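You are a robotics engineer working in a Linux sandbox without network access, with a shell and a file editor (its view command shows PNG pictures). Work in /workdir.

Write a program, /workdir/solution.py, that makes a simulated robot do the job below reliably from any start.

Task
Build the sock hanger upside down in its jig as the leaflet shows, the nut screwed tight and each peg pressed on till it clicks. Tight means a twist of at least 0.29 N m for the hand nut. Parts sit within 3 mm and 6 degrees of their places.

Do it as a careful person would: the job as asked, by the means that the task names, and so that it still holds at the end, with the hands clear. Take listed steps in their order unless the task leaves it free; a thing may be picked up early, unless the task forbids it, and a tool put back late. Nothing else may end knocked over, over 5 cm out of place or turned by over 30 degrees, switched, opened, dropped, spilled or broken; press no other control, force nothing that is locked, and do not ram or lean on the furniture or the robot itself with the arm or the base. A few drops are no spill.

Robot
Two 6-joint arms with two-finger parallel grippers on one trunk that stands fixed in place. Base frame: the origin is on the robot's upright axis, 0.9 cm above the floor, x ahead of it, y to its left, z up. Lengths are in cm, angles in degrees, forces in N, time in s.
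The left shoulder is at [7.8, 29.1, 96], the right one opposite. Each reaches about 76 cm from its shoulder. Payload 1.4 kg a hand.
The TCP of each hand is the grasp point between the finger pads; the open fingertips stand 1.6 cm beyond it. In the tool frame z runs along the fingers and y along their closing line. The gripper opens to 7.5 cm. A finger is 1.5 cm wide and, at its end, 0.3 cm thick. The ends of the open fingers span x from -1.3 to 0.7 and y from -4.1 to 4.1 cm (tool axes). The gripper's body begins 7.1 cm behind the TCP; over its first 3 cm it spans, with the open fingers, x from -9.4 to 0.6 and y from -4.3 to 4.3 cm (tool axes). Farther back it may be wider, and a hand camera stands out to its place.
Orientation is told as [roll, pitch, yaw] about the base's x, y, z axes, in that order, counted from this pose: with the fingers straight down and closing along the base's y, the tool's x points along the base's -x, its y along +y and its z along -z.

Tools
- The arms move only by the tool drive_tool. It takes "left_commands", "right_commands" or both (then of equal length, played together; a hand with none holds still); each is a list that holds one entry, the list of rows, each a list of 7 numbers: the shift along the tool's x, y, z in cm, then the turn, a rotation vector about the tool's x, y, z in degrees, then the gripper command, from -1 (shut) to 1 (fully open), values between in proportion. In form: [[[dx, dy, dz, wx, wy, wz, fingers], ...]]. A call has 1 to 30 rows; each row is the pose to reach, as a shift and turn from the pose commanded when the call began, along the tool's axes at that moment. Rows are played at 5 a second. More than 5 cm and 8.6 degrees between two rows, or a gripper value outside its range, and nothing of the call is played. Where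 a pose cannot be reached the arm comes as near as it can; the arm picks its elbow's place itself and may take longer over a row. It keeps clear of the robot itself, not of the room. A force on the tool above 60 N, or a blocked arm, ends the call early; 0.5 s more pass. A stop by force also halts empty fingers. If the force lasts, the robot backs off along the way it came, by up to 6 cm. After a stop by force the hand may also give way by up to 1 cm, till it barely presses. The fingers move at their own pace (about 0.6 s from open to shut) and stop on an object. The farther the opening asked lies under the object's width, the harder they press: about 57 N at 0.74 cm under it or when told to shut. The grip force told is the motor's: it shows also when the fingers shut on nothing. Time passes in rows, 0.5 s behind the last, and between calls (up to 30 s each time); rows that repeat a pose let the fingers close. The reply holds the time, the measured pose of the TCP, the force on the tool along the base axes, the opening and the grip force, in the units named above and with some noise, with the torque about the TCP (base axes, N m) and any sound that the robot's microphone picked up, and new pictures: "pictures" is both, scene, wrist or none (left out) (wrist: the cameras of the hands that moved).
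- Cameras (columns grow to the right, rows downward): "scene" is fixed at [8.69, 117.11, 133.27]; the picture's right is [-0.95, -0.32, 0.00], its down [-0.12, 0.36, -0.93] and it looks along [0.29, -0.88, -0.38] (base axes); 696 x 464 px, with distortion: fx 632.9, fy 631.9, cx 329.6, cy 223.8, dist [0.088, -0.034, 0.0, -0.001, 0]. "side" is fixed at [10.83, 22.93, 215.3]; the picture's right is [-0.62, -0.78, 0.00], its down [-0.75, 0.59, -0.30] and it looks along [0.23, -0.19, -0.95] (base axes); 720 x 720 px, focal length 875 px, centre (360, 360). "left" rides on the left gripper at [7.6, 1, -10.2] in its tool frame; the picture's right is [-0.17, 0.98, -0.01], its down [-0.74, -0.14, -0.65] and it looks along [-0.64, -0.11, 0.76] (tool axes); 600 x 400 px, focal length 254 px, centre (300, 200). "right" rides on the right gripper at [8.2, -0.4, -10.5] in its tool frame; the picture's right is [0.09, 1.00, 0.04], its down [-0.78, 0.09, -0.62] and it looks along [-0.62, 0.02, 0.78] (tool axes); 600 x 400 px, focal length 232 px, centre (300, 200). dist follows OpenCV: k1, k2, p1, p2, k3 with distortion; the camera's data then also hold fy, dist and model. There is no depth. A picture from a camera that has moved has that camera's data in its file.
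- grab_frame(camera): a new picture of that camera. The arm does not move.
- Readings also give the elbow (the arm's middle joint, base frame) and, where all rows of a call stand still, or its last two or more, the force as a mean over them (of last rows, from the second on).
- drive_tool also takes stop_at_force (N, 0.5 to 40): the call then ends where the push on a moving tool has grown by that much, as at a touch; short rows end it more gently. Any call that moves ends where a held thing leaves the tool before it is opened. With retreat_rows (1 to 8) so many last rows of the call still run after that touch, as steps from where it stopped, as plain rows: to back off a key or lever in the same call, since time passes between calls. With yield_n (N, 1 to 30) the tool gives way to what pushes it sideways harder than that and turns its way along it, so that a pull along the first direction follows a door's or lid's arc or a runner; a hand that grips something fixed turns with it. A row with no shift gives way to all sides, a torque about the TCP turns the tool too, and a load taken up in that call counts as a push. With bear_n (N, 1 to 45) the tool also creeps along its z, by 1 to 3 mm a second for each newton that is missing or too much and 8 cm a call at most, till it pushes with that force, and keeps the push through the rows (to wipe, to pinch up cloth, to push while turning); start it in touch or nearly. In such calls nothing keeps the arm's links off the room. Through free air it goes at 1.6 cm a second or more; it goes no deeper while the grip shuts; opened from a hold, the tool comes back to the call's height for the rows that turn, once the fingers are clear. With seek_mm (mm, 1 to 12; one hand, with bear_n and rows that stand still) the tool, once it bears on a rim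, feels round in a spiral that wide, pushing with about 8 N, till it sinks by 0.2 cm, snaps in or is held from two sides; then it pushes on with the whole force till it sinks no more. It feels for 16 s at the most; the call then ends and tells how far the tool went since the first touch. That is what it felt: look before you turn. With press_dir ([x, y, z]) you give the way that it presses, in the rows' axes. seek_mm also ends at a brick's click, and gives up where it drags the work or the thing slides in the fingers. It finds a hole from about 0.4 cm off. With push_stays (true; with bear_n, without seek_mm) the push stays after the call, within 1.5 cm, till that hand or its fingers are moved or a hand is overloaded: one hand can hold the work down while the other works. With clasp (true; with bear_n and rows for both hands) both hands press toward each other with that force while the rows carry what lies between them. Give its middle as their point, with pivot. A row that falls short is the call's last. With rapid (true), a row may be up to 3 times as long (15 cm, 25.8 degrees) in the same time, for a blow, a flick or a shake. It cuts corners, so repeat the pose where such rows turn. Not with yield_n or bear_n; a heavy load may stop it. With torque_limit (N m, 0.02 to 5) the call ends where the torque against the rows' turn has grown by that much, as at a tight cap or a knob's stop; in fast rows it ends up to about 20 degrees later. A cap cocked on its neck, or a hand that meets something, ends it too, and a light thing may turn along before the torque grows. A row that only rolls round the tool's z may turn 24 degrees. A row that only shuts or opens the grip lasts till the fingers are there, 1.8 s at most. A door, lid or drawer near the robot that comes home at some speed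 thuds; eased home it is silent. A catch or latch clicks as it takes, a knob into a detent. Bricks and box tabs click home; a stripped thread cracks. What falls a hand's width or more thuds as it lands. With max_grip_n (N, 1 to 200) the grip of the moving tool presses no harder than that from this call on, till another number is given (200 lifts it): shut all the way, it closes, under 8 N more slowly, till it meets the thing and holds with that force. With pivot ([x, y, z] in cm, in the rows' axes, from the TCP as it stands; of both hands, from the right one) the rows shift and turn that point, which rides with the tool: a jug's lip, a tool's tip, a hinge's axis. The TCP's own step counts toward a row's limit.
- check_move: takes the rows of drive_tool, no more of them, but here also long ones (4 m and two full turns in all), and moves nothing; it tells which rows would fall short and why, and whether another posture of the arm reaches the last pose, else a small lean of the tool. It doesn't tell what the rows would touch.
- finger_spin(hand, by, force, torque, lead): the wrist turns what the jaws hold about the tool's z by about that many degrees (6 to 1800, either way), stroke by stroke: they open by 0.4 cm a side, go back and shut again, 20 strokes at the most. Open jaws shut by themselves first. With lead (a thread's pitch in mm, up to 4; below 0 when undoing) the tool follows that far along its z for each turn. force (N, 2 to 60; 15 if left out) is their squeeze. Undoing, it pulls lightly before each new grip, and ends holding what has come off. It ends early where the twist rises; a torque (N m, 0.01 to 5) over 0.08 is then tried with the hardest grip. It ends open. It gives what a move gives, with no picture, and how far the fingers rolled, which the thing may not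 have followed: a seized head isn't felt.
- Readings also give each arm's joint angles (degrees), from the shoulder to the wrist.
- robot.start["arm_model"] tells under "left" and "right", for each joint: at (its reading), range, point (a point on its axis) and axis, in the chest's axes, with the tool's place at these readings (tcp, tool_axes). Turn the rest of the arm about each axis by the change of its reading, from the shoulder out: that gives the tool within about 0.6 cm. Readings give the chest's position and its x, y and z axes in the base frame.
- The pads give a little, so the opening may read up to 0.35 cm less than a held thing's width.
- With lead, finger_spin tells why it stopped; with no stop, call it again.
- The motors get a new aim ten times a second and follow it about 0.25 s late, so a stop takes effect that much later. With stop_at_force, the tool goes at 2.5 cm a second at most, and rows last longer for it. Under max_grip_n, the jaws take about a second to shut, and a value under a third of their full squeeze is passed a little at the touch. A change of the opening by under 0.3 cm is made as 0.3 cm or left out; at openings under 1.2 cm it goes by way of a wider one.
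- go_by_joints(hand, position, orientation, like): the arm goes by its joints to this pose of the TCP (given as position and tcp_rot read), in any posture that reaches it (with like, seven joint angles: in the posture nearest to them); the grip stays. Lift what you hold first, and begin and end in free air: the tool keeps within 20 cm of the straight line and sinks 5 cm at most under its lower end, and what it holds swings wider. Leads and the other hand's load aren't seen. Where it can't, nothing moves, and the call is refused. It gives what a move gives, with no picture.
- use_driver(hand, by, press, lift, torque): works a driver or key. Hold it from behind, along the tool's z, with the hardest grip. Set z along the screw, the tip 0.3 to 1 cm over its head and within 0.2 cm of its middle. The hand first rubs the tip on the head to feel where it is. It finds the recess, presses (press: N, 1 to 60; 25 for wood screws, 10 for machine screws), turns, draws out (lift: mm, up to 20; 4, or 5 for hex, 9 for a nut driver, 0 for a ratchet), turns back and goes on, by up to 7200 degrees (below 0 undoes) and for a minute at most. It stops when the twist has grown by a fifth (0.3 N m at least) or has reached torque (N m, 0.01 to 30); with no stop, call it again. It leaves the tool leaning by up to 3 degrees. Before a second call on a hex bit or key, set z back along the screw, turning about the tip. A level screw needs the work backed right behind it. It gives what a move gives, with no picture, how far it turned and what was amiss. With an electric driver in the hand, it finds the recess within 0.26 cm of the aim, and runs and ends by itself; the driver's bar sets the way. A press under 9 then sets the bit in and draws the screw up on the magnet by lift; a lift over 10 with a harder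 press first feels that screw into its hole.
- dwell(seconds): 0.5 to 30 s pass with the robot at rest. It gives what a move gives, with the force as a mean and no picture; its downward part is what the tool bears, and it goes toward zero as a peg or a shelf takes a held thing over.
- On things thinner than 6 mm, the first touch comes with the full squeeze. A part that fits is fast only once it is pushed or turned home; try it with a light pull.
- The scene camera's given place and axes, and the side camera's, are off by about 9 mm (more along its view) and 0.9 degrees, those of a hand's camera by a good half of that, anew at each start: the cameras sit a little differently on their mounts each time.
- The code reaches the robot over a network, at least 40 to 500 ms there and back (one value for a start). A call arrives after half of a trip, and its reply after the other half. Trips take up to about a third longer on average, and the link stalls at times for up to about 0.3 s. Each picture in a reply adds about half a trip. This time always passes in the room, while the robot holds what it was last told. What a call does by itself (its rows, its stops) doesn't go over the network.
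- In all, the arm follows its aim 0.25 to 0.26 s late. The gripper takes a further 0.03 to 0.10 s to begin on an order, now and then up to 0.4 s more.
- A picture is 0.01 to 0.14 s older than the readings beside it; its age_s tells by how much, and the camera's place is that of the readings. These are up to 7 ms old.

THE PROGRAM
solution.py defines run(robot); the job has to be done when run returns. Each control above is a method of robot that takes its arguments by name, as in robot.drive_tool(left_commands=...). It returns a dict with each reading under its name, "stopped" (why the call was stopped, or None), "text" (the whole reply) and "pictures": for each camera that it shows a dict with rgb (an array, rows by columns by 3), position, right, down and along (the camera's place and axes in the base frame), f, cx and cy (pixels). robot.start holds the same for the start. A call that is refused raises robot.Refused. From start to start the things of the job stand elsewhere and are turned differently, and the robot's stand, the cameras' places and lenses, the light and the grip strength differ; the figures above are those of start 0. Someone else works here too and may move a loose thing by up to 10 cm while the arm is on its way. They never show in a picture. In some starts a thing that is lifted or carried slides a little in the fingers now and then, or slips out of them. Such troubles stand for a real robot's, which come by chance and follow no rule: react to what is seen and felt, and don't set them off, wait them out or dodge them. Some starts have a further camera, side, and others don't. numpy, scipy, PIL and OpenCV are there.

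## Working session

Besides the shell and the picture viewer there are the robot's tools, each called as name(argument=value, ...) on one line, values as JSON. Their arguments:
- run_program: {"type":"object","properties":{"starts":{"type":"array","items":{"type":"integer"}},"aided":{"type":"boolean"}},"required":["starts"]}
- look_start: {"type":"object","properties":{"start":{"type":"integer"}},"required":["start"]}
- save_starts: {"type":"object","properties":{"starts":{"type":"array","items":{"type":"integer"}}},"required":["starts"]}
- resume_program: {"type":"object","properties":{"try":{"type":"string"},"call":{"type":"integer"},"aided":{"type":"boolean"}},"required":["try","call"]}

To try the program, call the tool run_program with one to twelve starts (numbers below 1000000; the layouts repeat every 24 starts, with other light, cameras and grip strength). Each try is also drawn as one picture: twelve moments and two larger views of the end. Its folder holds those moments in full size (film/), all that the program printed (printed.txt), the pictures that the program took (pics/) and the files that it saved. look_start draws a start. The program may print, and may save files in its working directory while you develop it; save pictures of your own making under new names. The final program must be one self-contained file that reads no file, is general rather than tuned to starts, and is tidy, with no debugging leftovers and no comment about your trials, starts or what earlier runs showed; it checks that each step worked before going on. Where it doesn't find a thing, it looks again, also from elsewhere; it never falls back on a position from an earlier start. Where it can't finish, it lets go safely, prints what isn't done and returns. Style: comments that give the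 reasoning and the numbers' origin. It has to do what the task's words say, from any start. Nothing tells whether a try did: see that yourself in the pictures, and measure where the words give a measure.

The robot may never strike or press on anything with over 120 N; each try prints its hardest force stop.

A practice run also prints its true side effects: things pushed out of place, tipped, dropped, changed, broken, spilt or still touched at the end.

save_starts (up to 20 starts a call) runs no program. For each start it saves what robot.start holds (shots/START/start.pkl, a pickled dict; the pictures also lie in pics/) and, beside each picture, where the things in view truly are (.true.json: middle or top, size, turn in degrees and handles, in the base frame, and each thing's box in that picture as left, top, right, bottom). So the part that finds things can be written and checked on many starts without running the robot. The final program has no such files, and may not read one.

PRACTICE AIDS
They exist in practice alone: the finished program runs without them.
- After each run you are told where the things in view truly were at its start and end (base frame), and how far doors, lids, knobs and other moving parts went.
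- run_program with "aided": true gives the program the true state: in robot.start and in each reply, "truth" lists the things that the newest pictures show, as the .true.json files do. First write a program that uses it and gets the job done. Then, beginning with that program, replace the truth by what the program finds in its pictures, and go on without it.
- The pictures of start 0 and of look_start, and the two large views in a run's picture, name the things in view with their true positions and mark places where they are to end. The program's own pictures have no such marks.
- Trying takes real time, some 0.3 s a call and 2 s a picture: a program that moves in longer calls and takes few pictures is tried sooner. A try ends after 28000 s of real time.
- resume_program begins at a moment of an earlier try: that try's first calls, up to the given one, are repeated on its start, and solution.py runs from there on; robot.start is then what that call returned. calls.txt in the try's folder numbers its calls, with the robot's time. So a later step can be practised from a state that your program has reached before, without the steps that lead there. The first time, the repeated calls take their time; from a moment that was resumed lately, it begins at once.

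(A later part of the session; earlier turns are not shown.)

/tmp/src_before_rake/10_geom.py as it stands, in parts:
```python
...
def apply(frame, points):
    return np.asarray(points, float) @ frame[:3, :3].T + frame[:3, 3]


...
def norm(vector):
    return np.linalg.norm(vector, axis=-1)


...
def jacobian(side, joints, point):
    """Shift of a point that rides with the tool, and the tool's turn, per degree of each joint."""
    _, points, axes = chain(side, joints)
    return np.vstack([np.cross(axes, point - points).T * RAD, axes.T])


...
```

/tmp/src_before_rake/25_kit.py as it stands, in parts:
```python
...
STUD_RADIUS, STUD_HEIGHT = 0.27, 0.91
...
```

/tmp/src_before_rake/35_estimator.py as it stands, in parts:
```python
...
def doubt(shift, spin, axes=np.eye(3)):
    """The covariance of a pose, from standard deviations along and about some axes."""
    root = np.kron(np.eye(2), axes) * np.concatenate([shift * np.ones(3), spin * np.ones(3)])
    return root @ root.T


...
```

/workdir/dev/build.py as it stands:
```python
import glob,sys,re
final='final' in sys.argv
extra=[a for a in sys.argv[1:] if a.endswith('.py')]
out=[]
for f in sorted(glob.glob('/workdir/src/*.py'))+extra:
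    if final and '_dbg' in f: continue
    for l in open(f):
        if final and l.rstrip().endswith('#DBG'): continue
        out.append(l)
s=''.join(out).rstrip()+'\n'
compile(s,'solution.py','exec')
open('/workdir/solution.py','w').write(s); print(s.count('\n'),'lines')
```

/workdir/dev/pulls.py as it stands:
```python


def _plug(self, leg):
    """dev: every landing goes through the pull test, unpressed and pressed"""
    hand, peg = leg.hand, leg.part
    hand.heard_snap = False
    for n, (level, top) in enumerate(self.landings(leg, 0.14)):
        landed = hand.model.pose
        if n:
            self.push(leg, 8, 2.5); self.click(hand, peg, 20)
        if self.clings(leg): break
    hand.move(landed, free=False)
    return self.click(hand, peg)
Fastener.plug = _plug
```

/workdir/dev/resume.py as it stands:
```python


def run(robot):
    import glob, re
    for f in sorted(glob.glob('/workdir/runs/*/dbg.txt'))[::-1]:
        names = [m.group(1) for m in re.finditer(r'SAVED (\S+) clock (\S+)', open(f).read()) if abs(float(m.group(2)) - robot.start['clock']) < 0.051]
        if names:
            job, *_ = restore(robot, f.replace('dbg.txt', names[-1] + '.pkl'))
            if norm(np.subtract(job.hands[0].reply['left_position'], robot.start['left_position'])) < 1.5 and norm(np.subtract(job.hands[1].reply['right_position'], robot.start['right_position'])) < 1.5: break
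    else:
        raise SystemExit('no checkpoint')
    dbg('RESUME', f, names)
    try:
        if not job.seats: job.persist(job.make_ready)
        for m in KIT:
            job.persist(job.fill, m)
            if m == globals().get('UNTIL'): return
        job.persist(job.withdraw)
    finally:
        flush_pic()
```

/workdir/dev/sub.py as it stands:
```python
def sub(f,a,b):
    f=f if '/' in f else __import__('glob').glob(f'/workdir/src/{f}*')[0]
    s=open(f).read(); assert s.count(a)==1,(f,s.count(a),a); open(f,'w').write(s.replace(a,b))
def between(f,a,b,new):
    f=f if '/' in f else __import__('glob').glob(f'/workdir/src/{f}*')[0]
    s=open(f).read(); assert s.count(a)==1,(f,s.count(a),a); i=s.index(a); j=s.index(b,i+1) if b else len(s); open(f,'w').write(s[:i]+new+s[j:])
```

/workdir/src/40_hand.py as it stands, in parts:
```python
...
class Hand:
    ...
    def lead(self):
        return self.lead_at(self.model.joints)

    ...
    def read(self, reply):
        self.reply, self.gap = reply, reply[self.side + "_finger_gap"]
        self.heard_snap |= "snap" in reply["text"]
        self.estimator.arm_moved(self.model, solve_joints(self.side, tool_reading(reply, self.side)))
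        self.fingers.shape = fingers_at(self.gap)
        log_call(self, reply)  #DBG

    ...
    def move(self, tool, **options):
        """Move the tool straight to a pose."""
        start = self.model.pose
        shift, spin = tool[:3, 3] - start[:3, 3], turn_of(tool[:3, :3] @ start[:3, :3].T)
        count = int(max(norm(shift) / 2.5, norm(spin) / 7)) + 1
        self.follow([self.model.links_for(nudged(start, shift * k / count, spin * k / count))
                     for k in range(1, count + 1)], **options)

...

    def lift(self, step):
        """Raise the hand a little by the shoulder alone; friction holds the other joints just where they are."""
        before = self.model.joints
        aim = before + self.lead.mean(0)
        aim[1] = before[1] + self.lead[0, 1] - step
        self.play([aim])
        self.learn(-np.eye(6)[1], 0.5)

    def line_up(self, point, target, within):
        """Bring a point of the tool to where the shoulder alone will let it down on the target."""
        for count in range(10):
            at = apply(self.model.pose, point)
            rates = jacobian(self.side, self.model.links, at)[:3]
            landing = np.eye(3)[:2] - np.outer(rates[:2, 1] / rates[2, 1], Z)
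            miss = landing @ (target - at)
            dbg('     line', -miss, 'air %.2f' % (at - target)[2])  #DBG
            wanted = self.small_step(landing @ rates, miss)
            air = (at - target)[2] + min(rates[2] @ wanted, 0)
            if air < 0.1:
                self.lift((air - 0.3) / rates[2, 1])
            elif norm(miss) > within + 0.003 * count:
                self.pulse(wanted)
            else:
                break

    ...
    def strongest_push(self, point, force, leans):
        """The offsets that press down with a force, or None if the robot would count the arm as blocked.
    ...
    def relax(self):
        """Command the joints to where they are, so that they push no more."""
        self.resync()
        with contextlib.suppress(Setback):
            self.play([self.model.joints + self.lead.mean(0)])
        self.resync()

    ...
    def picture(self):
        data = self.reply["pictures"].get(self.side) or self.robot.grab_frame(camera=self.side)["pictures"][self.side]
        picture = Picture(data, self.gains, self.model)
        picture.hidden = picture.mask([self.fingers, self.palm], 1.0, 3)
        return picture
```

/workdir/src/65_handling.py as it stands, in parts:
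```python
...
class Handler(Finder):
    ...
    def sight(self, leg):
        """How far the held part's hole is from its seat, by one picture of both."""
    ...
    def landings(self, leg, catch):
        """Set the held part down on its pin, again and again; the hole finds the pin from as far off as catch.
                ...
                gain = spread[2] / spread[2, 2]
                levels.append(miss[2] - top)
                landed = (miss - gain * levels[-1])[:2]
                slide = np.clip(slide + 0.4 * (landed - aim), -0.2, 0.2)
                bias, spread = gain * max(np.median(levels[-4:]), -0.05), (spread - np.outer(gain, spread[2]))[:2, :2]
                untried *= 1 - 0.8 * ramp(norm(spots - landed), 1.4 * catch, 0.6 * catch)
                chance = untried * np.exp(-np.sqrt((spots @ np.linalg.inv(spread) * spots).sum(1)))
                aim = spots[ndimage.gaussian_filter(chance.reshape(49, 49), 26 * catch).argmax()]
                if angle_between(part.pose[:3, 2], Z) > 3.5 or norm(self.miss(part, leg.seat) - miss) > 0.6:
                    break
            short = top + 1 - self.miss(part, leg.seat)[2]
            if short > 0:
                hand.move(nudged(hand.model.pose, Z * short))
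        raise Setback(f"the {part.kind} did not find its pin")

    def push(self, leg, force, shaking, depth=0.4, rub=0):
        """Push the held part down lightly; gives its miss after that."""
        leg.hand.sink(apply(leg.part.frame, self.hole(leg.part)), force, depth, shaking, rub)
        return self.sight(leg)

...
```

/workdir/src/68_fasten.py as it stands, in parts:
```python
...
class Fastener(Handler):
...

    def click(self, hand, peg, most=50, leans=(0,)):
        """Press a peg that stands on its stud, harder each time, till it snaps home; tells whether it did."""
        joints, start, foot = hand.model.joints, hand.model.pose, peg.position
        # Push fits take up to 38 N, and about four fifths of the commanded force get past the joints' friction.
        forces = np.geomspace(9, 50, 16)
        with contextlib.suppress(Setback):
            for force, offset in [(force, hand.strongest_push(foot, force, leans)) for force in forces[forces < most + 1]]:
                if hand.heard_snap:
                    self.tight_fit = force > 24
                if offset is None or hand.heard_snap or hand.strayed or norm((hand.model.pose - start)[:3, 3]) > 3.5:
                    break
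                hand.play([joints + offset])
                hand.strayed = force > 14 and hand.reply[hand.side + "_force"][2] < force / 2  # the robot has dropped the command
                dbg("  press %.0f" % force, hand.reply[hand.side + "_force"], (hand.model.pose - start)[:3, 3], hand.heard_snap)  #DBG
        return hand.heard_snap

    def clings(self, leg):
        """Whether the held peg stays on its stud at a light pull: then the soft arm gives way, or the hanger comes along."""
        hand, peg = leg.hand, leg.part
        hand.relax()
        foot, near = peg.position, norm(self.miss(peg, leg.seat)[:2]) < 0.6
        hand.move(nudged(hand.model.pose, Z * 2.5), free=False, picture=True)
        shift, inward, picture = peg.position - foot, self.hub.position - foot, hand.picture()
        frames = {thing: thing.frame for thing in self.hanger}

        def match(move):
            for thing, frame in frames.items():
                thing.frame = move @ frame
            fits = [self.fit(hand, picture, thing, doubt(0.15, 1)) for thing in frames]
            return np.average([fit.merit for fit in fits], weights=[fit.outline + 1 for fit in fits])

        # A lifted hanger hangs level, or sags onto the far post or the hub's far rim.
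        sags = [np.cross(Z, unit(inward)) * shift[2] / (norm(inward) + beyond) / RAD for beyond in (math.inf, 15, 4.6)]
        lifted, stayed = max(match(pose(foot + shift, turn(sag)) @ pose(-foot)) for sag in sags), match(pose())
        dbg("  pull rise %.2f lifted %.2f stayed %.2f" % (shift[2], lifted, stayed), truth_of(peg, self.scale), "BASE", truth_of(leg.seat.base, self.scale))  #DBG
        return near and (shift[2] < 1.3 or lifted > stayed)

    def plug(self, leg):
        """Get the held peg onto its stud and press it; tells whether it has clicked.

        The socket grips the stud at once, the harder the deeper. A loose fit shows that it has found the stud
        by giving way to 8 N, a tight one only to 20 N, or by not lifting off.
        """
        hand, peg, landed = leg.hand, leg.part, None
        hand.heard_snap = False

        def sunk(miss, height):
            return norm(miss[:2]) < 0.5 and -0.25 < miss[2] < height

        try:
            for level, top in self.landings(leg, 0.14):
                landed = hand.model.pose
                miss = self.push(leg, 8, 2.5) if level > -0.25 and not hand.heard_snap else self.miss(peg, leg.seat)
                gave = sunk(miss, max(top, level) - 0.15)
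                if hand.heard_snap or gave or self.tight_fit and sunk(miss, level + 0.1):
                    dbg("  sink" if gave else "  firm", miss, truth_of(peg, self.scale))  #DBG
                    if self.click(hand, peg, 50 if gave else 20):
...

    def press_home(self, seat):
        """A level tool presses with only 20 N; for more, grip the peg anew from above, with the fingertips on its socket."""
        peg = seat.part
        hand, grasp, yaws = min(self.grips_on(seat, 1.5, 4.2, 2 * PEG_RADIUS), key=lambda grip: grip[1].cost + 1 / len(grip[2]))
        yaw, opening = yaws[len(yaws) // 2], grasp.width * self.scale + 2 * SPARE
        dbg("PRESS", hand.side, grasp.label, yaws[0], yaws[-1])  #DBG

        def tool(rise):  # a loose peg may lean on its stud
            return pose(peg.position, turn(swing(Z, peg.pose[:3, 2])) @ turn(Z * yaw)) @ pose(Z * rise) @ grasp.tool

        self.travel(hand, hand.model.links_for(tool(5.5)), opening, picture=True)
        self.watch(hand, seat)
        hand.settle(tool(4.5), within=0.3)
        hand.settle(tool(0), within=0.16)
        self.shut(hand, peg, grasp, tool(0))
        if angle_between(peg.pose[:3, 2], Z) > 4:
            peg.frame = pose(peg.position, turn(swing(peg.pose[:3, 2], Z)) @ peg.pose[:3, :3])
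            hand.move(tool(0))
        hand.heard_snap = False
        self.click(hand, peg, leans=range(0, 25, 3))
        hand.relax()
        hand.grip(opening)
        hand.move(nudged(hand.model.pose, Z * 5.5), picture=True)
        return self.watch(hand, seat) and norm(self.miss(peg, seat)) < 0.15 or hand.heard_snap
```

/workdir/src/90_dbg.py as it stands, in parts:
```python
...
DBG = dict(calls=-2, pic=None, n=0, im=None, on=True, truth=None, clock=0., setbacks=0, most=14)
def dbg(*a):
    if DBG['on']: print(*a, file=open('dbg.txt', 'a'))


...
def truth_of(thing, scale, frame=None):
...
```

```bash
cd /workdir && python dev/brief.py 039 11; grep -E "^  (pull)|^PICK" runs/039_start11/dbg.txt | sed -E 's/TRUE-est \[[^]]*\]//; s/yaw [^ ]* //g; s/ +/ /g' | cut -c1-150 | head -70
```

```text
   0 v0    yellow r x2.9 y0 t-12 s0/0 (28,-13) c1.1 seat |hlUhlUC
1167 v14   PRESS right (0, 1.5, 0, 12) 89 -51 | !the fingers do not get around the peg
1191 v16   PRESS right (0, 1.5, 0, 12) 96 -51 |(35)
1229 v18   yellow l x2.9 y0 t-12 s0/0 (40,22) c1.2 seat |hlUhlUhlUhlUhlllhl !the peg did not find its pin
1414 v47   yellow l x2.9 y0 t-24 s0/0 (52,14) c1.3 seat |hlUhhhlhhlhhlhhhlhl !the peg did not find its pin
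1521 v75   yellow l x2.9 y0 t-32 s0/0 (52,14) c1.3 seat |hlUhlUCC
1600 v90   PRESS right (0, 1.5, 0, 24) 61 -2 |(40)
1643 v92   yellow r x2.9 y180 t44 s0/0 (52,-47) c1.7 seat |hlUhlUC
1725 v106  PRESS right (0, 1.5, 0, 12) 138 -86 |(40)
1760 v108  yellow r x2.9 y0 t-24 s-30/0 (59,-34) c6.5 seat |hllUhlUCC !the peg did not stay on its seat
1869 v124  yellow l x2.9 y0 t-12 s0/0 (41,-2) c10.7 seat |hlUhlUhlUhhlUhlUhl !the peg did not find its pin
2041 v154  yellow l x2.9 y180 t34 s0/0 (53,18) c1.9 seat |hlUhlUhlUC
2143 v172  PRESS right (0, 1.5, 0, 12) 152 -72 |C
2192 v175  PRESS right (0, 1.5, 0, 12) 152 -72 |(40)
2224 v177  blue r x2.9 y0 t-12 s0/0 (36,-35) c1.0 seat |hlUhlUhllUCC !the peg did not stay on its seat
2349 v197  blue r x2.9 y0 t-32 s0/0 (32,-25) c10.8 seat |hhhlhlUhlUC
2470 v217  PRESS right (0, 1.5, 0, 24) 68 12 |(35)
2499 v219  blue r x2.9 y180 t44 s0/0 (61,-43) c9.5 relay |T
2530 v224  blue l x2.9 y0 t-12 s0/0 (37,22) c1.3 seat |hlUhlUhhlUC
2637 v243  PRESS left (0, 1.5, 0, 34) -2 -51 |(40)
2669 v245  RAKE? blue [61.91 -5.68 73.72] [] |
2669 v245  blue r x2.6 y0 t34 s-30/-15 (63,-8) c25.9 relay |T
2717 v250  blue l x2.9 y0 t-12 s0/0 (32,19) c1.0 seat |hlUhlUhlUhlUhlUhlU !the peg did not find its pin
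2906 v282  blue l x2.9 y0 t-24 s0/0 (52,14) c1.2 seat |hlUhlUC
3000 v297  PRESS right (0, 1.5, 0, 12) 131 -86 |(45)
3032 v299  blue r x3.7 y180 t12 s0/0 (57,-18) c26.8 relay | !the peg is not where it was
3047 v300  RAKE? blue [ 56.73 -18.17 74.52] [('r', 0.6, array([-8.1, -2.9]), None |
3078 v305  blue r x2.9 y180 t44 s-20/0 (71,-13) c7.7 seat |hlUhlUhlU(32)C
3182 v323  red l x2.9 y0 t-12 s0/0 (38,12) c1.9 seat |hhlUhlUCC !the peg did not stay on its seat
3283 v339  red r x2.9 y0 t-24 s-10/0 (47,-8) c12.4 seat | !the peg is not where it was
3291 v340  red r x2.9 y0 t-12 s0/0 (47,-8) c10.6 seat | !the hand does not get over the peg
3302 v344  red r x2.9 y180 t44 s0/0 (46,-8) c11.0 seat | !the peg is not where it was
3315 v345  red l x2.9 y0 t-24 s0/0 (46,-8) c11.3 seat |hlUhlhhlUhlUhlUhlU !the peg did not find its pin
3498 v375  red l x2.9 y0 t0 s0/0 (49,18) c2.3 seat |hlUhlUhllhlUhlUhl !the peg did not find its pin
PICK peg yellow right (2.85, -0.47, 0, -12) (0, 0) [ 28.12 -13.31 74.61] cost 1.1 seat
 pull rise 2.44 lifted 0.05 stayed 0.69 tilt 2/2 foot [85.6, 91.0] BASE TRUE-est [ 0.54 0.2 -0.11] tilt 0/0 foot [81.2, 83.3]
 pull rise 1.98 lifted 0.64 stayed 0.07 tilt 2/1 foot [84.6, 89.9] BASE TRUE-est [0.21 0.08 1.8 ] tilt 5/0 foot [82.4, 85.7]
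PICK peg yellow left (2.85, -0.47, 0, -12) (0, 0) [40.48 22.32 74.47] cost 1.2 seat
 pull rise 2.91 lifted 0.10 stayed 0.53 tilt 2/2 foot [86.4, 91.7] BASE TRUE-est [ 0.49 -0. 0.36] tilt 4/1 foot [81.1, 84.0]
 pull rise 3.07 lifted 0.08 stayed 0.54 tilt 2/2 foot [86.5, 91.8] BASE TRUE-est [ 0.59 -0.1 0.36] tilt 4/1 foot [81.1, 84.0]
 pull rise 2.93 lifted 0.10 stayed 0.55 tilt 2/2 foot [86.3, 91.7] BASE TRUE-est [ 0.59 -0.2 0.36] tilt 4/1 foot [81.1, 84.0]
 pull rise 3.05 lifted 0.09 stayed 0.48 tilt 1/2 foot [86.5, 91.8] BASE TRUE-est [ 0.67 -0.27 0.37] tilt 4/1 foot [81.1, 84.0]
PICK peg yellow left (2.85, -0.47, 0, -24) (0, 0) [52.34 13.69 74.56] cost 1.3 seat
 pull rise 2.69 lifted 0.18 stayed 0.35 tilt 2/2 foot [86.2, 91.6] BASE TRUE-est [ 0.76 -0.29 0.45] tilt 4/1 foot [81.1, 84.0]
PICK peg yellow left (2.85, -0.47, 0, -32) (0, 0) [52.31 13.89 74.56] cost 1.3 seat
 pull rise 2.55 lifted 0.24 stayed 0.74 tilt 2/2 foot [86.0, 91.3] BASE TRUE-est [ 0.74 -0.04 0.39] tilt 4/2 foot [81.1, 84.0]
 pull rise 1.79 lifted 0.68 stayed 0.27 tilt 3/3 foot [84.7, 90.1] BASE TRUE-est [0.37 0.29 2.09] tilt 5/2 foot [82.5, 85.8]
PICK peg yellow right (2.85, -0.47, 180, 44) (0, 0) [ 52.05 -47.07 74.52] cost 1.7 seat
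 pull rise 2.81 lifted 0.46 stayed 0.74 tilt 4/2 foot [86.3, 91.7] BASE TRUE-est [0.56 0.31 0.25] tilt 4/2 foot [82.0, 84.7]
 pull rise 2.44 lifted 0.69 stayed 0.57 tilt 3/1 foot [85.5, 90.9] BASE TRUE-est [0.64 0.25 1.91] tilt 7/2 foot [83.1, 86.8]
PICK peg yellow right (2.85, -0.47, 0, -24) (-30, 0) [ 58.68 -33.68 74.56] cost 6.5 seat
 pull rise 2.26 lifted 0.16 stayed 0.72 tilt 1/0 foot [85.5, 90.8] BASE TRUE-est [ 0.61 0.26 -0.31] tilt 0/1 foot [81.2, 83.3]
 pull rise 1.79 lifted 0.65 stayed 0.22 tilt 2/1 foot [84.5, 89.9] BASE TRUE-est [ 0.17 -0.29 1.42] tilt 6/1 foot [82.3, 85.5]
PICK peg yellow left (2.85, -0.47, 0, -12) (0, 0) [40.65 -2.21 83.87] cost 10.7 seat
 pull rise 2.23 lifted 0.15 stayed 0.39 tilt 0/0 foot [85.8, 91.1] BASE TRUE-est [0.6 0.31 0.7 ] tilt 4/1 foot [81.9, 84.7]
 pull rise 2.39 lifted 0.14 stayed 0.64 tilt 2/2 foot [86.0, 91.3] BASE TRUE-est [0.72 0.31 0.28] tilt 3/0 foot [81.7, 84.1]
 pull rise 2.44 lifted 0.23 stayed 0.54 tilt 1/1 foot [86.0, 91.3] BASE TRUE-est [0.92 0.3 0.46] tilt 0/0 foot [82.0, 84.1]
 pull rise 2.66 lifted 0.11 stayed 0.62 tilt 2/1 foot [86.1, 91.5] BASE TRUE-est [ 0.68 0.15 -0.09] tilt 4/0 foot [81.3, 84.0]
 pull rise 2.27 lifted 0.22 stayed 0.61 tilt 1/1 foot [85.8, 91.1] BASE TRUE-est [ 0.78 0.22 -0.09] tilt 4/1 foot [81.3, 84.0]
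PICK peg yellow left (2.85, -0.47, 180, 34) (0, 0) [53.32 17.7 74.55] cost 1.9 seat
 pull rise 2.74 lifted 0.37 stayed 0.64 tilt 1/1 foot [86.4, 91.7] BASE TRUE-est [ 0.54 0.21 -0.11] tilt 4/1 foot [81.3, 84.0]
 pull rise 2.67 lifted 0.44 stayed 0.68 tilt 4/3 foot [86.3, 91.7] BASE TRUE-est [ 0.54 0.14 -0.01] tilt 4/2 foot [81.3, 84.0]
 pull rise 2.25 lifted 0.64 stayed 0.43 tilt 2/2 foot [85.4, 90.8] BASE TRUE-est [0.25 0.2 2.24] tilt 6/2 foot [83.0, 86.7]
PICK peg blue right (2.85, -0.47, 0, -12) (0, 0) [ 36.32 -35.38 75.36] cost 1.0 seat
 pull rise 2.66 lifted 0.12 stayed 0.67 tilt 3/4 foot [85.8, 91.3] BASE TRUE-est [ 0.64 0.23 -0.16] tilt 0/2 foot [81.2, 83.3]
 pull rise 2.75 lifted 0.10 stayed 0.69 tilt 3/4 foot [85.9, 91.3] BASE TRUE-est [ 0.64 0.13 -0.14] tilt 0/2 foot [81.2, 83.3]
 pull rise 2.23 lifted 0.69 stayed 0.12 tilt 1/3 foot [84.9, 90.2] BASE TRUE-est [0.48 0.09 1.58] tilt 4/2 foot [82.3, 85.4]
PICK peg blue right (2.85, -0.47, 0, -32) (0, 0) [ 32.16 -25.45 74.48] cost 10.8 seat
 pull rise 2.93 lifted 0.23 stayed 0.70 tilt 2/2 foot [86.1, 91.4] BASE TRUE-est [ 0.58 0.05 -0.15] tilt 0/2 foot [81.2, 83.3]
 pull rise 1.98 lifted 0.68 stayed 0.12 tilt 0/2 foot [84.6, 89.9] BASE TRUE-est [ 0.34 -0.01 1.37] tilt 5/2 foot [82.1, 85.2]
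PICK peg blue right (2.85, -0.47, 180, 44) (0, 0) [ 60.73 -42.67 74.56] cost 9.5 relay
PICK peg blue left (2.85, -0.47, 0, -12) (0, 0) [37.16 22.1 74.59] cost 1.3 seat
 pull rise 3.10 lifted 0.11 stayed 0.64 tilt 2/3 foot [86.4, 91.7] BASE TRUE-est [ 0.34 -0.26 0.25] tilt 4/1 foot [81.1, 84.0]
 pull rise 2.88 lifted 0.13 stayed 0.71 tilt 2/2 foot [85.9, 91.2] BASE TRUE-est [ 0.35 -0.38 0.26] tilt 4/1 foot [81.1, 84.0]
 pull rise 2.22 lifted 0.70 stayed 0.20 tilt 3/3 foot [84.8, 90.1] BASE TRUE-est [ 0.25 -0.01 1.57] tilt 4/3 foot [82.2, 85.3]
PICK peg blue right (2.6, 0.15, 0, 34) (-30, -15) [63.24 -7.92 74.52] cost 25.9 relay
PICK peg blue left (2.85, -0.47, 0, -12) (0, 0) [32.2 18.68 74.59] cost 1.0 seat
 pull rise 3.00 lifted 0.06 stayed 0.69 tilt 1/2 foot [86.1, 91.5] BASE TRUE-est [ 0.41 0.17 -0.07] tilt 1/2 foot [81.8, 84.1]
 pull rise 2.58 lifted 0.08 stayed 0.70 tilt 2/3 foot [85.6, 91.0] BASE TRUE-est [0.61 0.07 0.53] tilt 5/2 foot [82.1, 85.1]
 pull rise 2.61 lifted 0.08 stayed 0.69 tilt 1/2 foot [85.7, 91.0] BASE TRUE-est [ 0.61 -0.03 0.53] tilt 5/2 foot [82.1, 85.1]
 pull rise 2.54 lifted 0.05 stayed 0.12 tilt 1/2 foot [85.6, 91.0] BASE TRUE-est [ 0.25 -0.1 -0.7 ] tilt 3/3 foot [81.2, 83.9]
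 pull rise 2.43 lifted 0.05 stayed 0.10 tilt 2/3 foot [85.4, 90.8] BASE TRUE-est [ 0.35 -0.2 -1. ] tilt 0/3 foot [81.2, 83.3]
 pull rise 2.49 lifted 0.04 stayed 0.09 tilt 2/2 foot [85.5, 90.9] BASE TRUE-est [ 0.35 -0.2 -1. ] tilt 0/3 foot [81.2, 83.3]
PICK peg blue left (2.85, -0.47, 0, -24) (0, 0) [52.17 13.65 74.58] cost 1.2 seat
 pull rise 2.82 lifted 0.07 stayed 0.62 tilt 2/2 foot [86.1, 91.5] BASE TRUE-est [ 0.6 0.03 -0.59] tilt 0/2 foot [81.2, 83.3]
 pull rise 1.34 lifted 0.69 stayed 0.63 tilt 2/1 foot [83.9, 89.2] BASE TRUE-est [0.4 0.43 0.31] tilt 3/2 foot [81.7, 84.4]
PICK peg blue right (3.7, -0.42, 180, 12) (0, 0) [ 56.88 -17.58 83.79] cost 26.8 relay
PICK peg blue right (2.85, -0.47, 180, 44) (-20, 0) [ 70.83 -12.63 74.59] cost 7.7 seat
 pull rise 2.80 lifted 0.55 stayed 0.72 tilt 2/4 foot [86.0, 91.3] BASE TRUE-est [0.63 0.12 0.02] tilt 0/1 foot [81.2, 83.3]
 pull rise 2.85 lifted 0.57 stayed 0.72 tilt 0/2 foot [85.9, 91.2] BASE TRUE-est [0.64 0.14 0.03] tilt 0/1 foot [81.2, 83.3]
 pull rise 2.41 lifted 0.75 stayed 0.41 tilt 3/4 foot [85.1, 90.5] BASE TRUE-est [0.56 0.14 1.94] tilt 5/0 foot [82.4, 85.7]
PICK peg red left (2.85, -0.47, 0, -12) (0, 0) [38.12 12.12 74.55] cost 1.9 seat
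 pull rise 2.67 lifted 0.16 stayed 0.62 tilt 2/2 foot [88.4, 93.7] BASE TRUE-est [0.64 0.31 0. ] tilt 0/0 foot [83.1, 85.7]
 pull rise 1.37 lifted 0.56 stayed 0.23 tilt 2/1 foot [86.4, 91.7] BASE TRUE-est [0.34 0.66 1.13] tilt 3/0 foot [84.1, 86.9]
PICK peg red right (2.85, -0.47, 0, -24) (-10, 0) [46.65 -7.6 85.8 ] cost 12.4 seat
PICK peg red right (2.85, -0.47, 0, -12) (0, 0) [46.53 -7.65 86.14] cost 10.6 seat
PICK peg red right (2.85, -0.47, 180, 44) (0, 0) [46.46 -7.72 86.3 ] cost 11.0 seat
PICK peg red left (2.85, -0.47, 0, -24) (0, 0) [46.46 -7.67 86.31] cost 11.3 seat
 pull rise 2.61 lifted 0.14 stayed 0.31 tilt 2/1 foot [88.2, 93.5] BASE TRUE-est [0.96 1.57 0.9 ] tilt 0/0 foot [84.0, 86.5]
 pull rise 3.27 lifted 0.08 stayed 0.52 tilt 2/1 foot [88.7, 94.0] BASE TRUE-est [0.78 1.62 0.77] tilt 0/0 foot [84.0, 86.5]
 pull rise 3.18 lifted 0.09 stayed 0.53 tilt 2/1 foot [88.6, 94.0] BASE TRUE-est [0.67 1.56 0.76] tilt 0/0 foot [84.0, 86.5]
 pull rise 3.23 lifted 0.08 stayed 0.46 tilt 2/1 foot [88.6, 94.0] BASE TRUE-est [0.66 1.54 0.76] tilt 0/0 foot [84.0, 86.5]
 pull rise 3.16 lifted 0.08 stayed 0.52 tilt 2/1 foot [88.6, 94.0] BASE TRUE-est [0.65 1.62 0.77] tilt 0/0 foot [84.0, 86.5]
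PICK peg red left (2.85, -0.47, 0, 0) (0, 0) [48.99 17.96 74.6 ] cost 2.3 seat
```

```bash
cd /workdir && python - <<'E'
exec(open('/workdir/dev/sub.py').read())
between('68','    def clings(self','    def press_home(self','''    def clings(self, leg):
        """Whether the held peg stays on its stud at a pull, which is too short to lift the hub out of its 8 mm deep seat."""
        hand, peg, seat = leg.hand, leg.part, leg.seat
        hand.relax()
        for rise in (0.65, 0.35):  # the joints' play takes up the first 2.5 mm
            hand.lift(peg.position, rise)
            fit = self.fit(hand, hand.picture(), seat.base, doubt((0.1, 0.1, 0.5), 1.5))
            miss = peg.position - apply(fit.pose if fit.support > 0.5 else fit.start, seat.frame[:3, 3] * self.scale)
            dbg("  pull", miss, "kin %.2f sup %.2f" % (self.miss(peg, seat)[2], fit.support), truth_of(peg, self.scale), "BASE", truth_of(seat.base, self.scale))  #DBG
            if miss[2] > STUD_HEIGHT * self.scale + 0.1 or norm(miss[:2]) > 0.6:
                return False
        return True

    def plug(self, leg):
        """Get the held peg onto its stud and press it; tells whether it has clicked.

        The socket grips the stud at once, the harder the deeper. A loose fit shows that it has found the stud
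        by giving way to 8 N, a tight one only to the full push, or by not lifting off.
        """
        hand, peg, landed = leg.hand, leg.part, None
        hand.heard_snap = False

        def sunk(miss, height):
            return norm(miss[:2]) < 0.5 and -0.25 < miss[2] < height

        try:
            for level, top in self.landings(leg, 0.14):
                landed = hand.model.pose
                promising = level + 0.1 if self.tight_fit else max(top, level) - 0.15
                if hand.heard_snap or level > -0.25 and sunk(self.push(leg, 8, 2.5), promising):
                    dbg("  sink", self.miss(peg, leg.seat), truth_of(peg, self.scale))  #DBG
                    if self.click(hand, peg):
                        return True
                    hand.relax()
                    if sunk(self.sight(leg), max(top - 0.4, level - 0.25)) and not DBG.get("pull"):  #DBG
                        dbg("  pressed", self.miss(peg, leg.seat), truth_of(peg, self.scale))  #DBG
                        return False
                    dbg("  unpressed", self.miss(peg, leg.seat), truth_of(peg, self.scale))  #DBG
                if hand.heard_snap or self.clings(leg):
                    break
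        except Setback:
            if landed is None or not (hand.heard_snap or self.clings(leg)):  # or else the hanger would be carried off
                raise
        if not hand.heard_snap:
            hand.move(landed, free=False)
        return self.click(hand, peg)

''')
sub('68','def click(self, hand, peg, most=50, leans=(0,)):','def click(self, hand, peg, leans=(0,)):')
sub('68','''        forces = np.geomspace(9, 50, 16)
''','''        pushes = [(force, hand.strongest_push(foot, force, leans)) for force in np.geomspace(9, 50, 16)]
''')
sub('68','[(force, hand.strongest_push(foot, force, leans)) for force in forces[forces < most + 1]]:','pushes:')
sub('68','self.click(hand, peg, leans=range(0, 25, 3))','self.click(hand, peg, range(0, 25, 3))')
sub('40','''    def lift(self, step):
        """Raise the hand a little by the shoulder alone; friction holds the other joints just where they are."""''','''    def lift(self, at, rise):
        """Raise a point a little by the shoulder alone; friction holds the other joints just where they are."""''')
sub('40','aim[1] = before[1] + self.lead[0, 1] - step','aim[1] = before[1] + self.lead[0, 1] + rise / jacobian(self.side, self.model.links, at)[2, 1]')
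sub('40','self.lift((air - 0.3) / rates[2, 1])','self.lift(at, 0.3 - air)')
sub('65',' > 3.5 or norm(self.miss(part, leg.seat) - miss) > 0.6:',' > 3.5 or norm((self.miss(part, leg.seat) - miss)[:2]) > 0.6:')
E
printf '\n\nDBG["pull"] = True\n' > dev/pulls.py; grep -n "\.lift(" src/*; python dev/build.py dev/resume.py dev/pulls.py
```

```text
src/40_hand.py:225:                self.lift(at, 0.3 - air)
src/68_fasten.py:89:            hand.lift(peg.position, rise)
2775 lines
```

resume_program(try="036_start11", call=549, aided=true)

```text
start 11: the program crashed; ended at 2402 s after 946 calls; force stops 0; side effects: hanger hub was pushed out of place; picture: runs/040_start11/film.png
truly, at the start (base frame, cm): hanger arm middle [30.8, 11.1, 74.7], turned -82.0 degrees; hanger arm middle [35.0, 14.6, 74.7], turned -83.0 degrees; hanger arm middle [52.6, 20.1, 74.7], turned 63.0 degrees; hanger arm middle [60.9, 10.5, 74.7], turned -17.0 degrees; clamp disc middle [31.8, 26.5, 74.1], turned -97.0 degrees; swivel peg middle [28.0, -10.6, 74.4], turned 105.0 degrees; swivel peg middle [58.8, -43.1, 74.4], turned -171.0 degrees; swivel peg middle [50.2, -46.3, 74.4], turned 163.0 degrees; swivel peg middle [62.5, -5.6, 74.4], turned 121.0 degrees; swivel peg middle [38.4, -8.8, 75.3], turned -44.0 degrees; swivel peg middle [31.6, -27.7, 74.4], turned -116.0 degrees; swivel peg middle [59.7, -36.1, 74.4], turned -84.0 degrees; swivel peg middle [38.5, -33.2, 75.2], turned 53.0 degrees; hand nut middle [40.1, -49.0, 74.9], turned 94.0 degrees; swivel peg middle [59.4, -21.6, 74.8], turned -64.0 degrees; hanger hub middle [46.8, -7.6, 79.5], turned -88.0 degrees
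truly, at the end (base frame, cm): hanger arm middle [54.9, -1.5, 82.3], turned 81.0 degrees; hanger arm middle [62.1, -11.4, 82.9], turned -9.0 degrees; hanger arm middle [52.0, -18.7, 82.8], turned -101.0 degrees; hanger arm middle [44.9, -8.7, 82.2], turned 170.0 degrees; clamp disc middle [53.5, -10.0, 83.1], turned 10.0 degrees; swivel peg middle [61.3, -11.2, 85.7], turned -124.0 degrees; swivel peg middle [58.8, -43.1, 74.4], turned -171.0 degrees; swivel peg middle [44.2, -16.2, 75.3], turned 73.0 degrees; swivel peg middle [62.5, -5.6, 74.4], turned 121.0 degrees; swivel peg middle [54.6, -2.1, 85.1], turned 158.0 degrees; swivel peg middle [31.6, -27.7, 74.4], turned -116.0 degrees; swivel peg middle [59.7, -36.1, 74.4], turned -84.0 degrees; swivel peg middle [38.5, -33.2, 75.2], turned 53.0 degrees; hand nut middle [53.4, -10.0, 84.8], turned 153.0 degrees; swivel peg middle [41.3, 12.3, 74.4], turned 0.0 degrees; hanger hub middle [53.6, -10.2, 79.8], turned -53.0 degrees
Traceback (most recent call last):
  File "solution.py", line 2768, in run
    job.persist(job.fill, m)
    ~~~~~~~~~~~^^^^^^^^^^^^^
  File "solution.py", line 2617, in persist
    if step(*arguments):
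       ~~~~^^^^^^^^^^^^
  File "solution.py", line 2580, in fill
    self.find_hanger()
    ~~~~~~~~~~~~~~~~^^
  File "solution.py", line 2575, in find_hanger
    raise Mishap("the hanger has left its jig")
<run_path>.Mishap: the hanger has left its jig
```

```bash
cd /workdir && python dev/brief.py 040 11; grep -E "^  (pull|unpressed|land|sink|CONFIRM)|^PICK|^SETB|^PRESS" runs/040_start11/dbg.txt | sed -E 's/TRUE-est \[[^]]*\]//; s/yaw [^ ]* //g; s/ +/ /g' | cut -c1-150 | head -90
```

```text
   0 v0    yellow r x2.9 y0 t-12 s0/0 (28,-13) c1.1 seat |hls-UUC
1161 v14   PRESS right (0, 1.5, 0, 12) 89 -51 |(35)
1194 v16   yellow l x2.9 y0 t-12 s0/0 (40,22) c1.2 seat |hls-UUC
1265 v29   PRESS right (0, 1.5, 0, 24) 68 -2 |(40)
1309 v31   yellow r x2.9 y180 t44 s0/0 (52,-47) c1.7 seat |hls-Uls-Uls-Uhls-Uls-Uls-UUhls-Uls-Uls-Uls-Uls-Uhls-Uls-Uls-Uls-Uhls-Uls-Uls-Uls-UUls-Uls-Uhls-Uls-Uls-UU !the peg did not find its pin
2287 v144  yellow r x2.9 y180 t34 s0/0 (66,-23) c1.4 seat |hlUUCCCC !the peg did not stay on its seat
PICK peg yellow right (2.85, -0.47, 0, -12) (0, 0) [ 28.12 -13.31 74.61] cost 1.1 seat
 land [ 0.09 -0.03 0.89] want [0. 0. 0.89] tilt 2/2 foot [83.1, 88.5]
 sink [0.08 0.09 0.6 ] tilt 3/3 foot [82.8, 88.2]
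 unpressed [0.05 0.09 0.54] tilt 2/3 foot [82.8, 88.2]
 pull [0.1 0.12 0.54] kin 0.74 sup 0.94 tilt 2/3 foot [82.8, 88.2] BASE TRUE-est [ 0.55 0.19 -0.08] tilt 0/1 foot [81.2, 83.3]
 pull [0.01 0. 0.53] kin 0.85 sup 0.89 tilt 2/3 foot [82.8, 88.2] BASE TRUE-est [0.55 0.19 0.02] tilt 0/1 foot [81.2, 83.4]
 CONFIRM 0.99/1.00 0.79/0.81 shift 0.35 tilt 1/0 foot [82.8, 88.1]
PRESS right (0, 1.5, 0, 12) 89 -51
PICK peg yellow left (2.85, -0.47, 0, -12) (0, 0) [40.49 22.32 74.48] cost 1.2 seat
 land [ 0.14 -0.06 0.89] want [0. 0. 0.89] tilt 1/1 foot [83.1, 88.5]
 sink [ 0.1 -0.11 0.85] tilt 2/2 foot [83.1, 88.4]
 unpressed [ 0.03 -0.09 0.61] tilt 1/2 foot [82.8, 88.2]
 pull [ 0.06 -0.2 0.62] kin 0.82 sup 0.81 tilt 1/2 foot [82.8, 88.2] BASE TRUE-est [ 0.59 0.26 -0.03] tilt 0/1 foot [81.2, 83.3]
 pull [ 0.06 -0.12 0.61] kin 0.87 sup 0.71 tilt 1/2 foot [82.9, 88.2] BASE TRUE-est [0.59 0.26 0.07] tilt 0/1 foot [81.2, 83.3]
 CONFIRM 0.98/0.99 0.80/0.81 shift 0.24 tilt 1/0 foot [82.8, 88.2]
PRESS right (0, 1.5, 0, 24) 68 -2
PICK peg yellow right (2.85, -0.47, 180, 44) (0, 0) [ 52.01 -47.11 74.54] cost 1.7 seat
 land [0.05 0.09 0.97] want [0. 0. 0.89] tilt 2/2 foot [83.1, 88.5]
 sink [0.07 0.08 0.89] tilt 3/3 foot [83.1, 88.5]
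 unpressed [ 0.06 -0.07 0.52] tilt 2/2 foot [82.7, 88.1]
 pull [ 0.31 -0.02 1.02] kin 0.80 sup 0.95 tilt 2/2 foot [82.8, 88.2] BASE TRUE-est [0.53 0.13 0.09] tilt 1/1 foot [81.3, 83.5]
 land [ 0.08 -0.09 0.6 ] want [-0.02 -0.04 0.97] tilt 3/2 foot [82.7, 88.1]
 sink [ 0.09 -0.05 0.55] tilt 4/3 foot [82.7, 88.1]
 unpressed [ 0.1 -0.09 0.55] tilt 4/3 foot [82.7, 88.1]
 pull [ 0.5 -0. 1.4] kin 1.47 sup 0.96 tilt 3/3 foot [83.4, 88.8] BASE TRUE-est [ 0.73 -0.02 0.71] tilt 2/1 foot [81.7, 84.3]
 land [ 0.11 -0.07 0.66] want [-0.05 0.01 0.84] tilt 5/5 foot [82.7, 88.2]
 sink [ 0.11 -0.06 0.59] tilt 6/5 foot [82.7, 88.2]
 unpressed [ 0.09 -0.11 0.58] tilt 6/5 foot [82.6, 88.1]
 pull [ 0.52 -0.05 1.43] kin 1.30 sup 0.96 tilt 5/5 foot [83.2, 88.6] BASE TRUE-est [0.63 0.07 0.52] tilt 2/1 foot [81.5, 84.0]
 land [ 0.12 -0.09 0.71] want [-0.05 0.01 0.84] tilt 4/2 foot [82.8, 88.2]
 sink [ 0.14 -0.07 0.65] tilt 4/2 foot [82.8, 88.2]
 unpressed [ 0.12 -0.12 0.61] tilt 4/2 foot [82.6, 88.1]
 pull [ 0.39 -0.07 1.1 ] kin 0.98 sup 0.97 tilt 4/1 foot [82.8, 88.3] BASE TRUE-est [0.58 0.07 0.12] tilt 1/1 foot [81.3, 83.5]
 land [ 0.14 -0.11 0.69] want [-0.05 0.01 0.84] tilt 5/2 foot [82.7, 88.1]
 sink [ 0.16 -0.09 0.62] tilt 5/3 foot [82.7, 88.2]
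 unpressed [ 0.14 -0.1 0.63] tilt 5/3 foot [82.6, 88.1]
 pull [ 0.57 -0.02 1.36] kin 1.43 sup 0.95 tilt 4/2 foot [83.3, 88.7] BASE TRUE-est [ 0.69 -0.05 0.55] tilt 2/1 foot [81.6, 84.1]
 land [ 0.15 -0.09 0.74] want [-0.05 0.01 0.84] tilt 6/4 foot [82.7, 88.2]
 sink [ 0.15 -0.06 0.67] tilt 6/4 foot [82.7, 88.2]
 unpressed [ 0.13 -0.1 0.66] tilt 6/4 foot [82.6, 88.1]
 pull [ 0.18 -0.06 0.7 ] kin 0.98 sup 0.90 tilt 6/4 foot [82.8, 88.3] BASE TRUE-est [0.49 0.08 0.17] tilt 1/1 foot [81.3, 83.5]
 pull [ 0.54 -0.02 1.33] kin 1.20 sup 0.98 tilt 6/4 foot [83.0, 88.5] BASE TRUE-est [0.59 0.08 0.37] tilt 1/1 foot [81.4, 83.8]
 land [ 0.14 -0.06 0.82] want [-0.05 0.01 0.84] tilt 3/1 foot [82.8, 88.2]
 sink [ 0.16 -0.04 0.73] tilt 3/0 foot [82.8, 88.2]
 unpressed [ 0.14 -0.08 0.7 ] tilt 3/0 foot [82.7, 88.1]
 pull [0.44 0.01 1.24] kin 1.50 sup 0.93 tilt 2/1 foot [83.3, 88.7] BASE TRUE-est [0.69 0.07 0.66] tilt 2/1 foot [81.6, 84.2]
 land [ 0.15 -0.07 0.81] want [-0.08 0.01 0.84] tilt 2/1 foot [82.8, 88.1]
 sink [ 0.16 -0.06 0.74] tilt 2/1 foot [82.8, 88.1]
 unpressed [ 0.14 -0.11 0.75] tilt 2/1 foot [82.7, 88.1]
 pull [0.45 0.01 1.21] kin 1.65 sup 0.86 tilt 1/2 foot [83.5, 88.8] BASE TRUE-est [ 0.69 -0.04 0.78] tilt 3/1 foot [81.7, 84.3]
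 land [ 0.15 -0.09 0.89] want [-0.08 0.01 0.84] tilt 2/3 foot [82.8, 88.2]
 sink [ 0.18 -0.09 0.8 ] tilt 2/4 foot [82.8, 88.2]
 unpressed [ 0.18 -0.11 0.8 ] tilt 2/3 foot [82.7, 88.1]
 pull [ 0.42 -0.02 1.28] kin 1.13 sup 0.94 tilt 1/3 foot [82.9, 88.3] BASE TRUE-est [0.62 0.1 0.19] tilt 1/1 foot [81.3, 83.6]
 land [ 0.15 -0.1 0.89] want [-0.08 0.01 0.84] tilt 2/3 foot [82.8, 88.1]
 sink [ 0.17 -0.08 0.81] tilt 2/3 foot [82.8, 88.1]
 unpressed [ 0.18 -0.1 0.81] tilt 2/3 foot [82.7, 88.1]
 pull [ 0.46 -0.03 1.4 ] kin 1.40 sup 0.92 tilt 2/3 foot [83.1, 88.5] BASE TRUE-est [0.62 0.07 0.5 ] tilt 2/1 foot [81.4, 83.9]
 land [ 0.17 -0.1 0.91] want [-0.08 0.01 0.85] tilt 3/4 foot [82.8, 88.1]
 sink [ 0.17 -0.09 0.84] tilt 4/5 foot [82.7, 88.2]
 unpressed [ 0.17 -0.11 0.84] tilt 3/4 foot [82.7, 88.1]
 pull [ 0.58 -0.03 1.8 ] kin 1.85 sup 0.97 tilt 3/5 foot [83.5, 88.9] BASE TRUE-est [ 0.73 -0.01 0.91] tilt 3/1 foot [81.7, 84.4]
 land [ 0.18 -0.1 0.96] want [-0.07 0. 0.89] tilt 4/1 foot [82.8, 88.2]
 sink [ 0.19 -0.09 0.89] tilt 4/1 foot [82.8, 88.2]
 unpressed [ 0.17 -0.12 0.87] tilt 4/2 foot [82.7, 88.1]
 pull [ 0.42 -0.04 1.2 ] kin 1.24 sup 0.94 tilt 4/1 foot [82.9, 88.3] BASE TRUE-est [0.63 0.09 0.22] tilt 1/1 foot [81.3, 83.6]
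 land [ 0.18 -0.11 0.94] want [-0.07 -0. 0.9 ] tilt 5/2 foot [82.7, 88.1]
 sink [ 0.19 -0.1 0.87] tilt 5/2 foot [82.7, 88.1]
 unpressed [ 0.19 -0.13 0.88] tilt 5/2 foot [82.6, 88.1]
 pull [ 0.58 -0.02 1.52] kin 1.70 sup 0.96 tilt 4/1 foot [83.3, 88.8] BASE TRUE-est [0.73 0.06 0.73] tilt 2/1 foot [81.6, 84.2]
 land [ 0.2 -0.12 0.97] want [-0.07 -0.01 0.93] tilt 6/3 foot [82.7, 88.2]
 sink [ 0.2 -0.1 0.91] tilt 6/3 foot [82.7, 88.2]
 unpressed [ 0.18 -0.13 0.87] tilt 6/4 foot [82.6, 88.1]
 pull [ 0.66 -0.03 1.76] kin 1.87 sup 0.95 tilt 5/2 foot [83.5, 88.9] BASE TRUE-est [ 0.74 -0.03 0.84] tilt 3/1 foot [81.7, 84.4]
 land [ 0.19 -0.11 1. ] want [-0.07 -0.01 0.95] tilt 7/4 foot [82.7, 88.2]
 sink [ 0.19 -0.11 0.94] tilt 7/4 foot [82.7, 88.2]
 unpressed [ 0.17 -0.13 0.86] tilt 7/4 foot [82.6, 88.1]
 pull [ 0.48 -0.07 1.35] kin 1.24 sup 0.96 tilt 6/4 foot [82.8, 88.3] BASE TRUE-est [0.62 0.08 0.24] tilt 1/1 foot [81.3, 83.6]
 land [ 0.15 -0.1 1.01] want [-0.07 -0.01 0.97] tilt 3/2 foot [82.7, 88.1]
 sink [ 0.17 -0.08 0.93] tilt 2/2 foot [82.8, 88.1]
 unpressed [ 0.16 -0.12 0.94] tilt 3/2 foot [82.7, 88.1]
 pull [ 0.35 -0.06 1.39] kin 1.59 sup 0.93 tilt 3/2 foot [83.2, 88.6] BASE TRUE-est [ 0.7 -0. 0.63] tilt 2/1 foot [81.5, 84.0]
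 land [ 0.15 -0.11 1.01] want [-0.07 -0.01 0.99] tilt 3/2 foot [82.7, 88.2]
 sink [ 0.19 -0.1 0.92] tilt 3/1 foot [82.7, 88.1]
 unpressed [ 0.14 -0.14 0.92] tilt 3/2 foot [82.7, 88.1]
 pull [ 0.43 -0.02 1.53] kin 1.66 sup 0.86 tilt 2/2 foot [83.3, 88.7] BASE TRUE-est [0.75 0.05 0.64] tilt 2/1 foot [81.6, 84.1]
 land [ 0.15 -0.12 1.04] want [-0.07 -0.02 1.01] tilt 3/2 foot [82.8, 88.2]
 sink [ 0.16 -0.1 0.96] tilt 3/2 foot [82.8, 88.1]
 unpressed [ 0.15 -0.14 0.92] tilt 3/2 foot [82.7, 88.1]
 pull [0.49 0. 1.71] kin 1.87 sup 0.96 tilt 3/2 foot [83.4, 88.8] BASE TRUE-est [ 0.72 -0.05 0.85] tilt 3/1 foot [81.6, 84.3]
```

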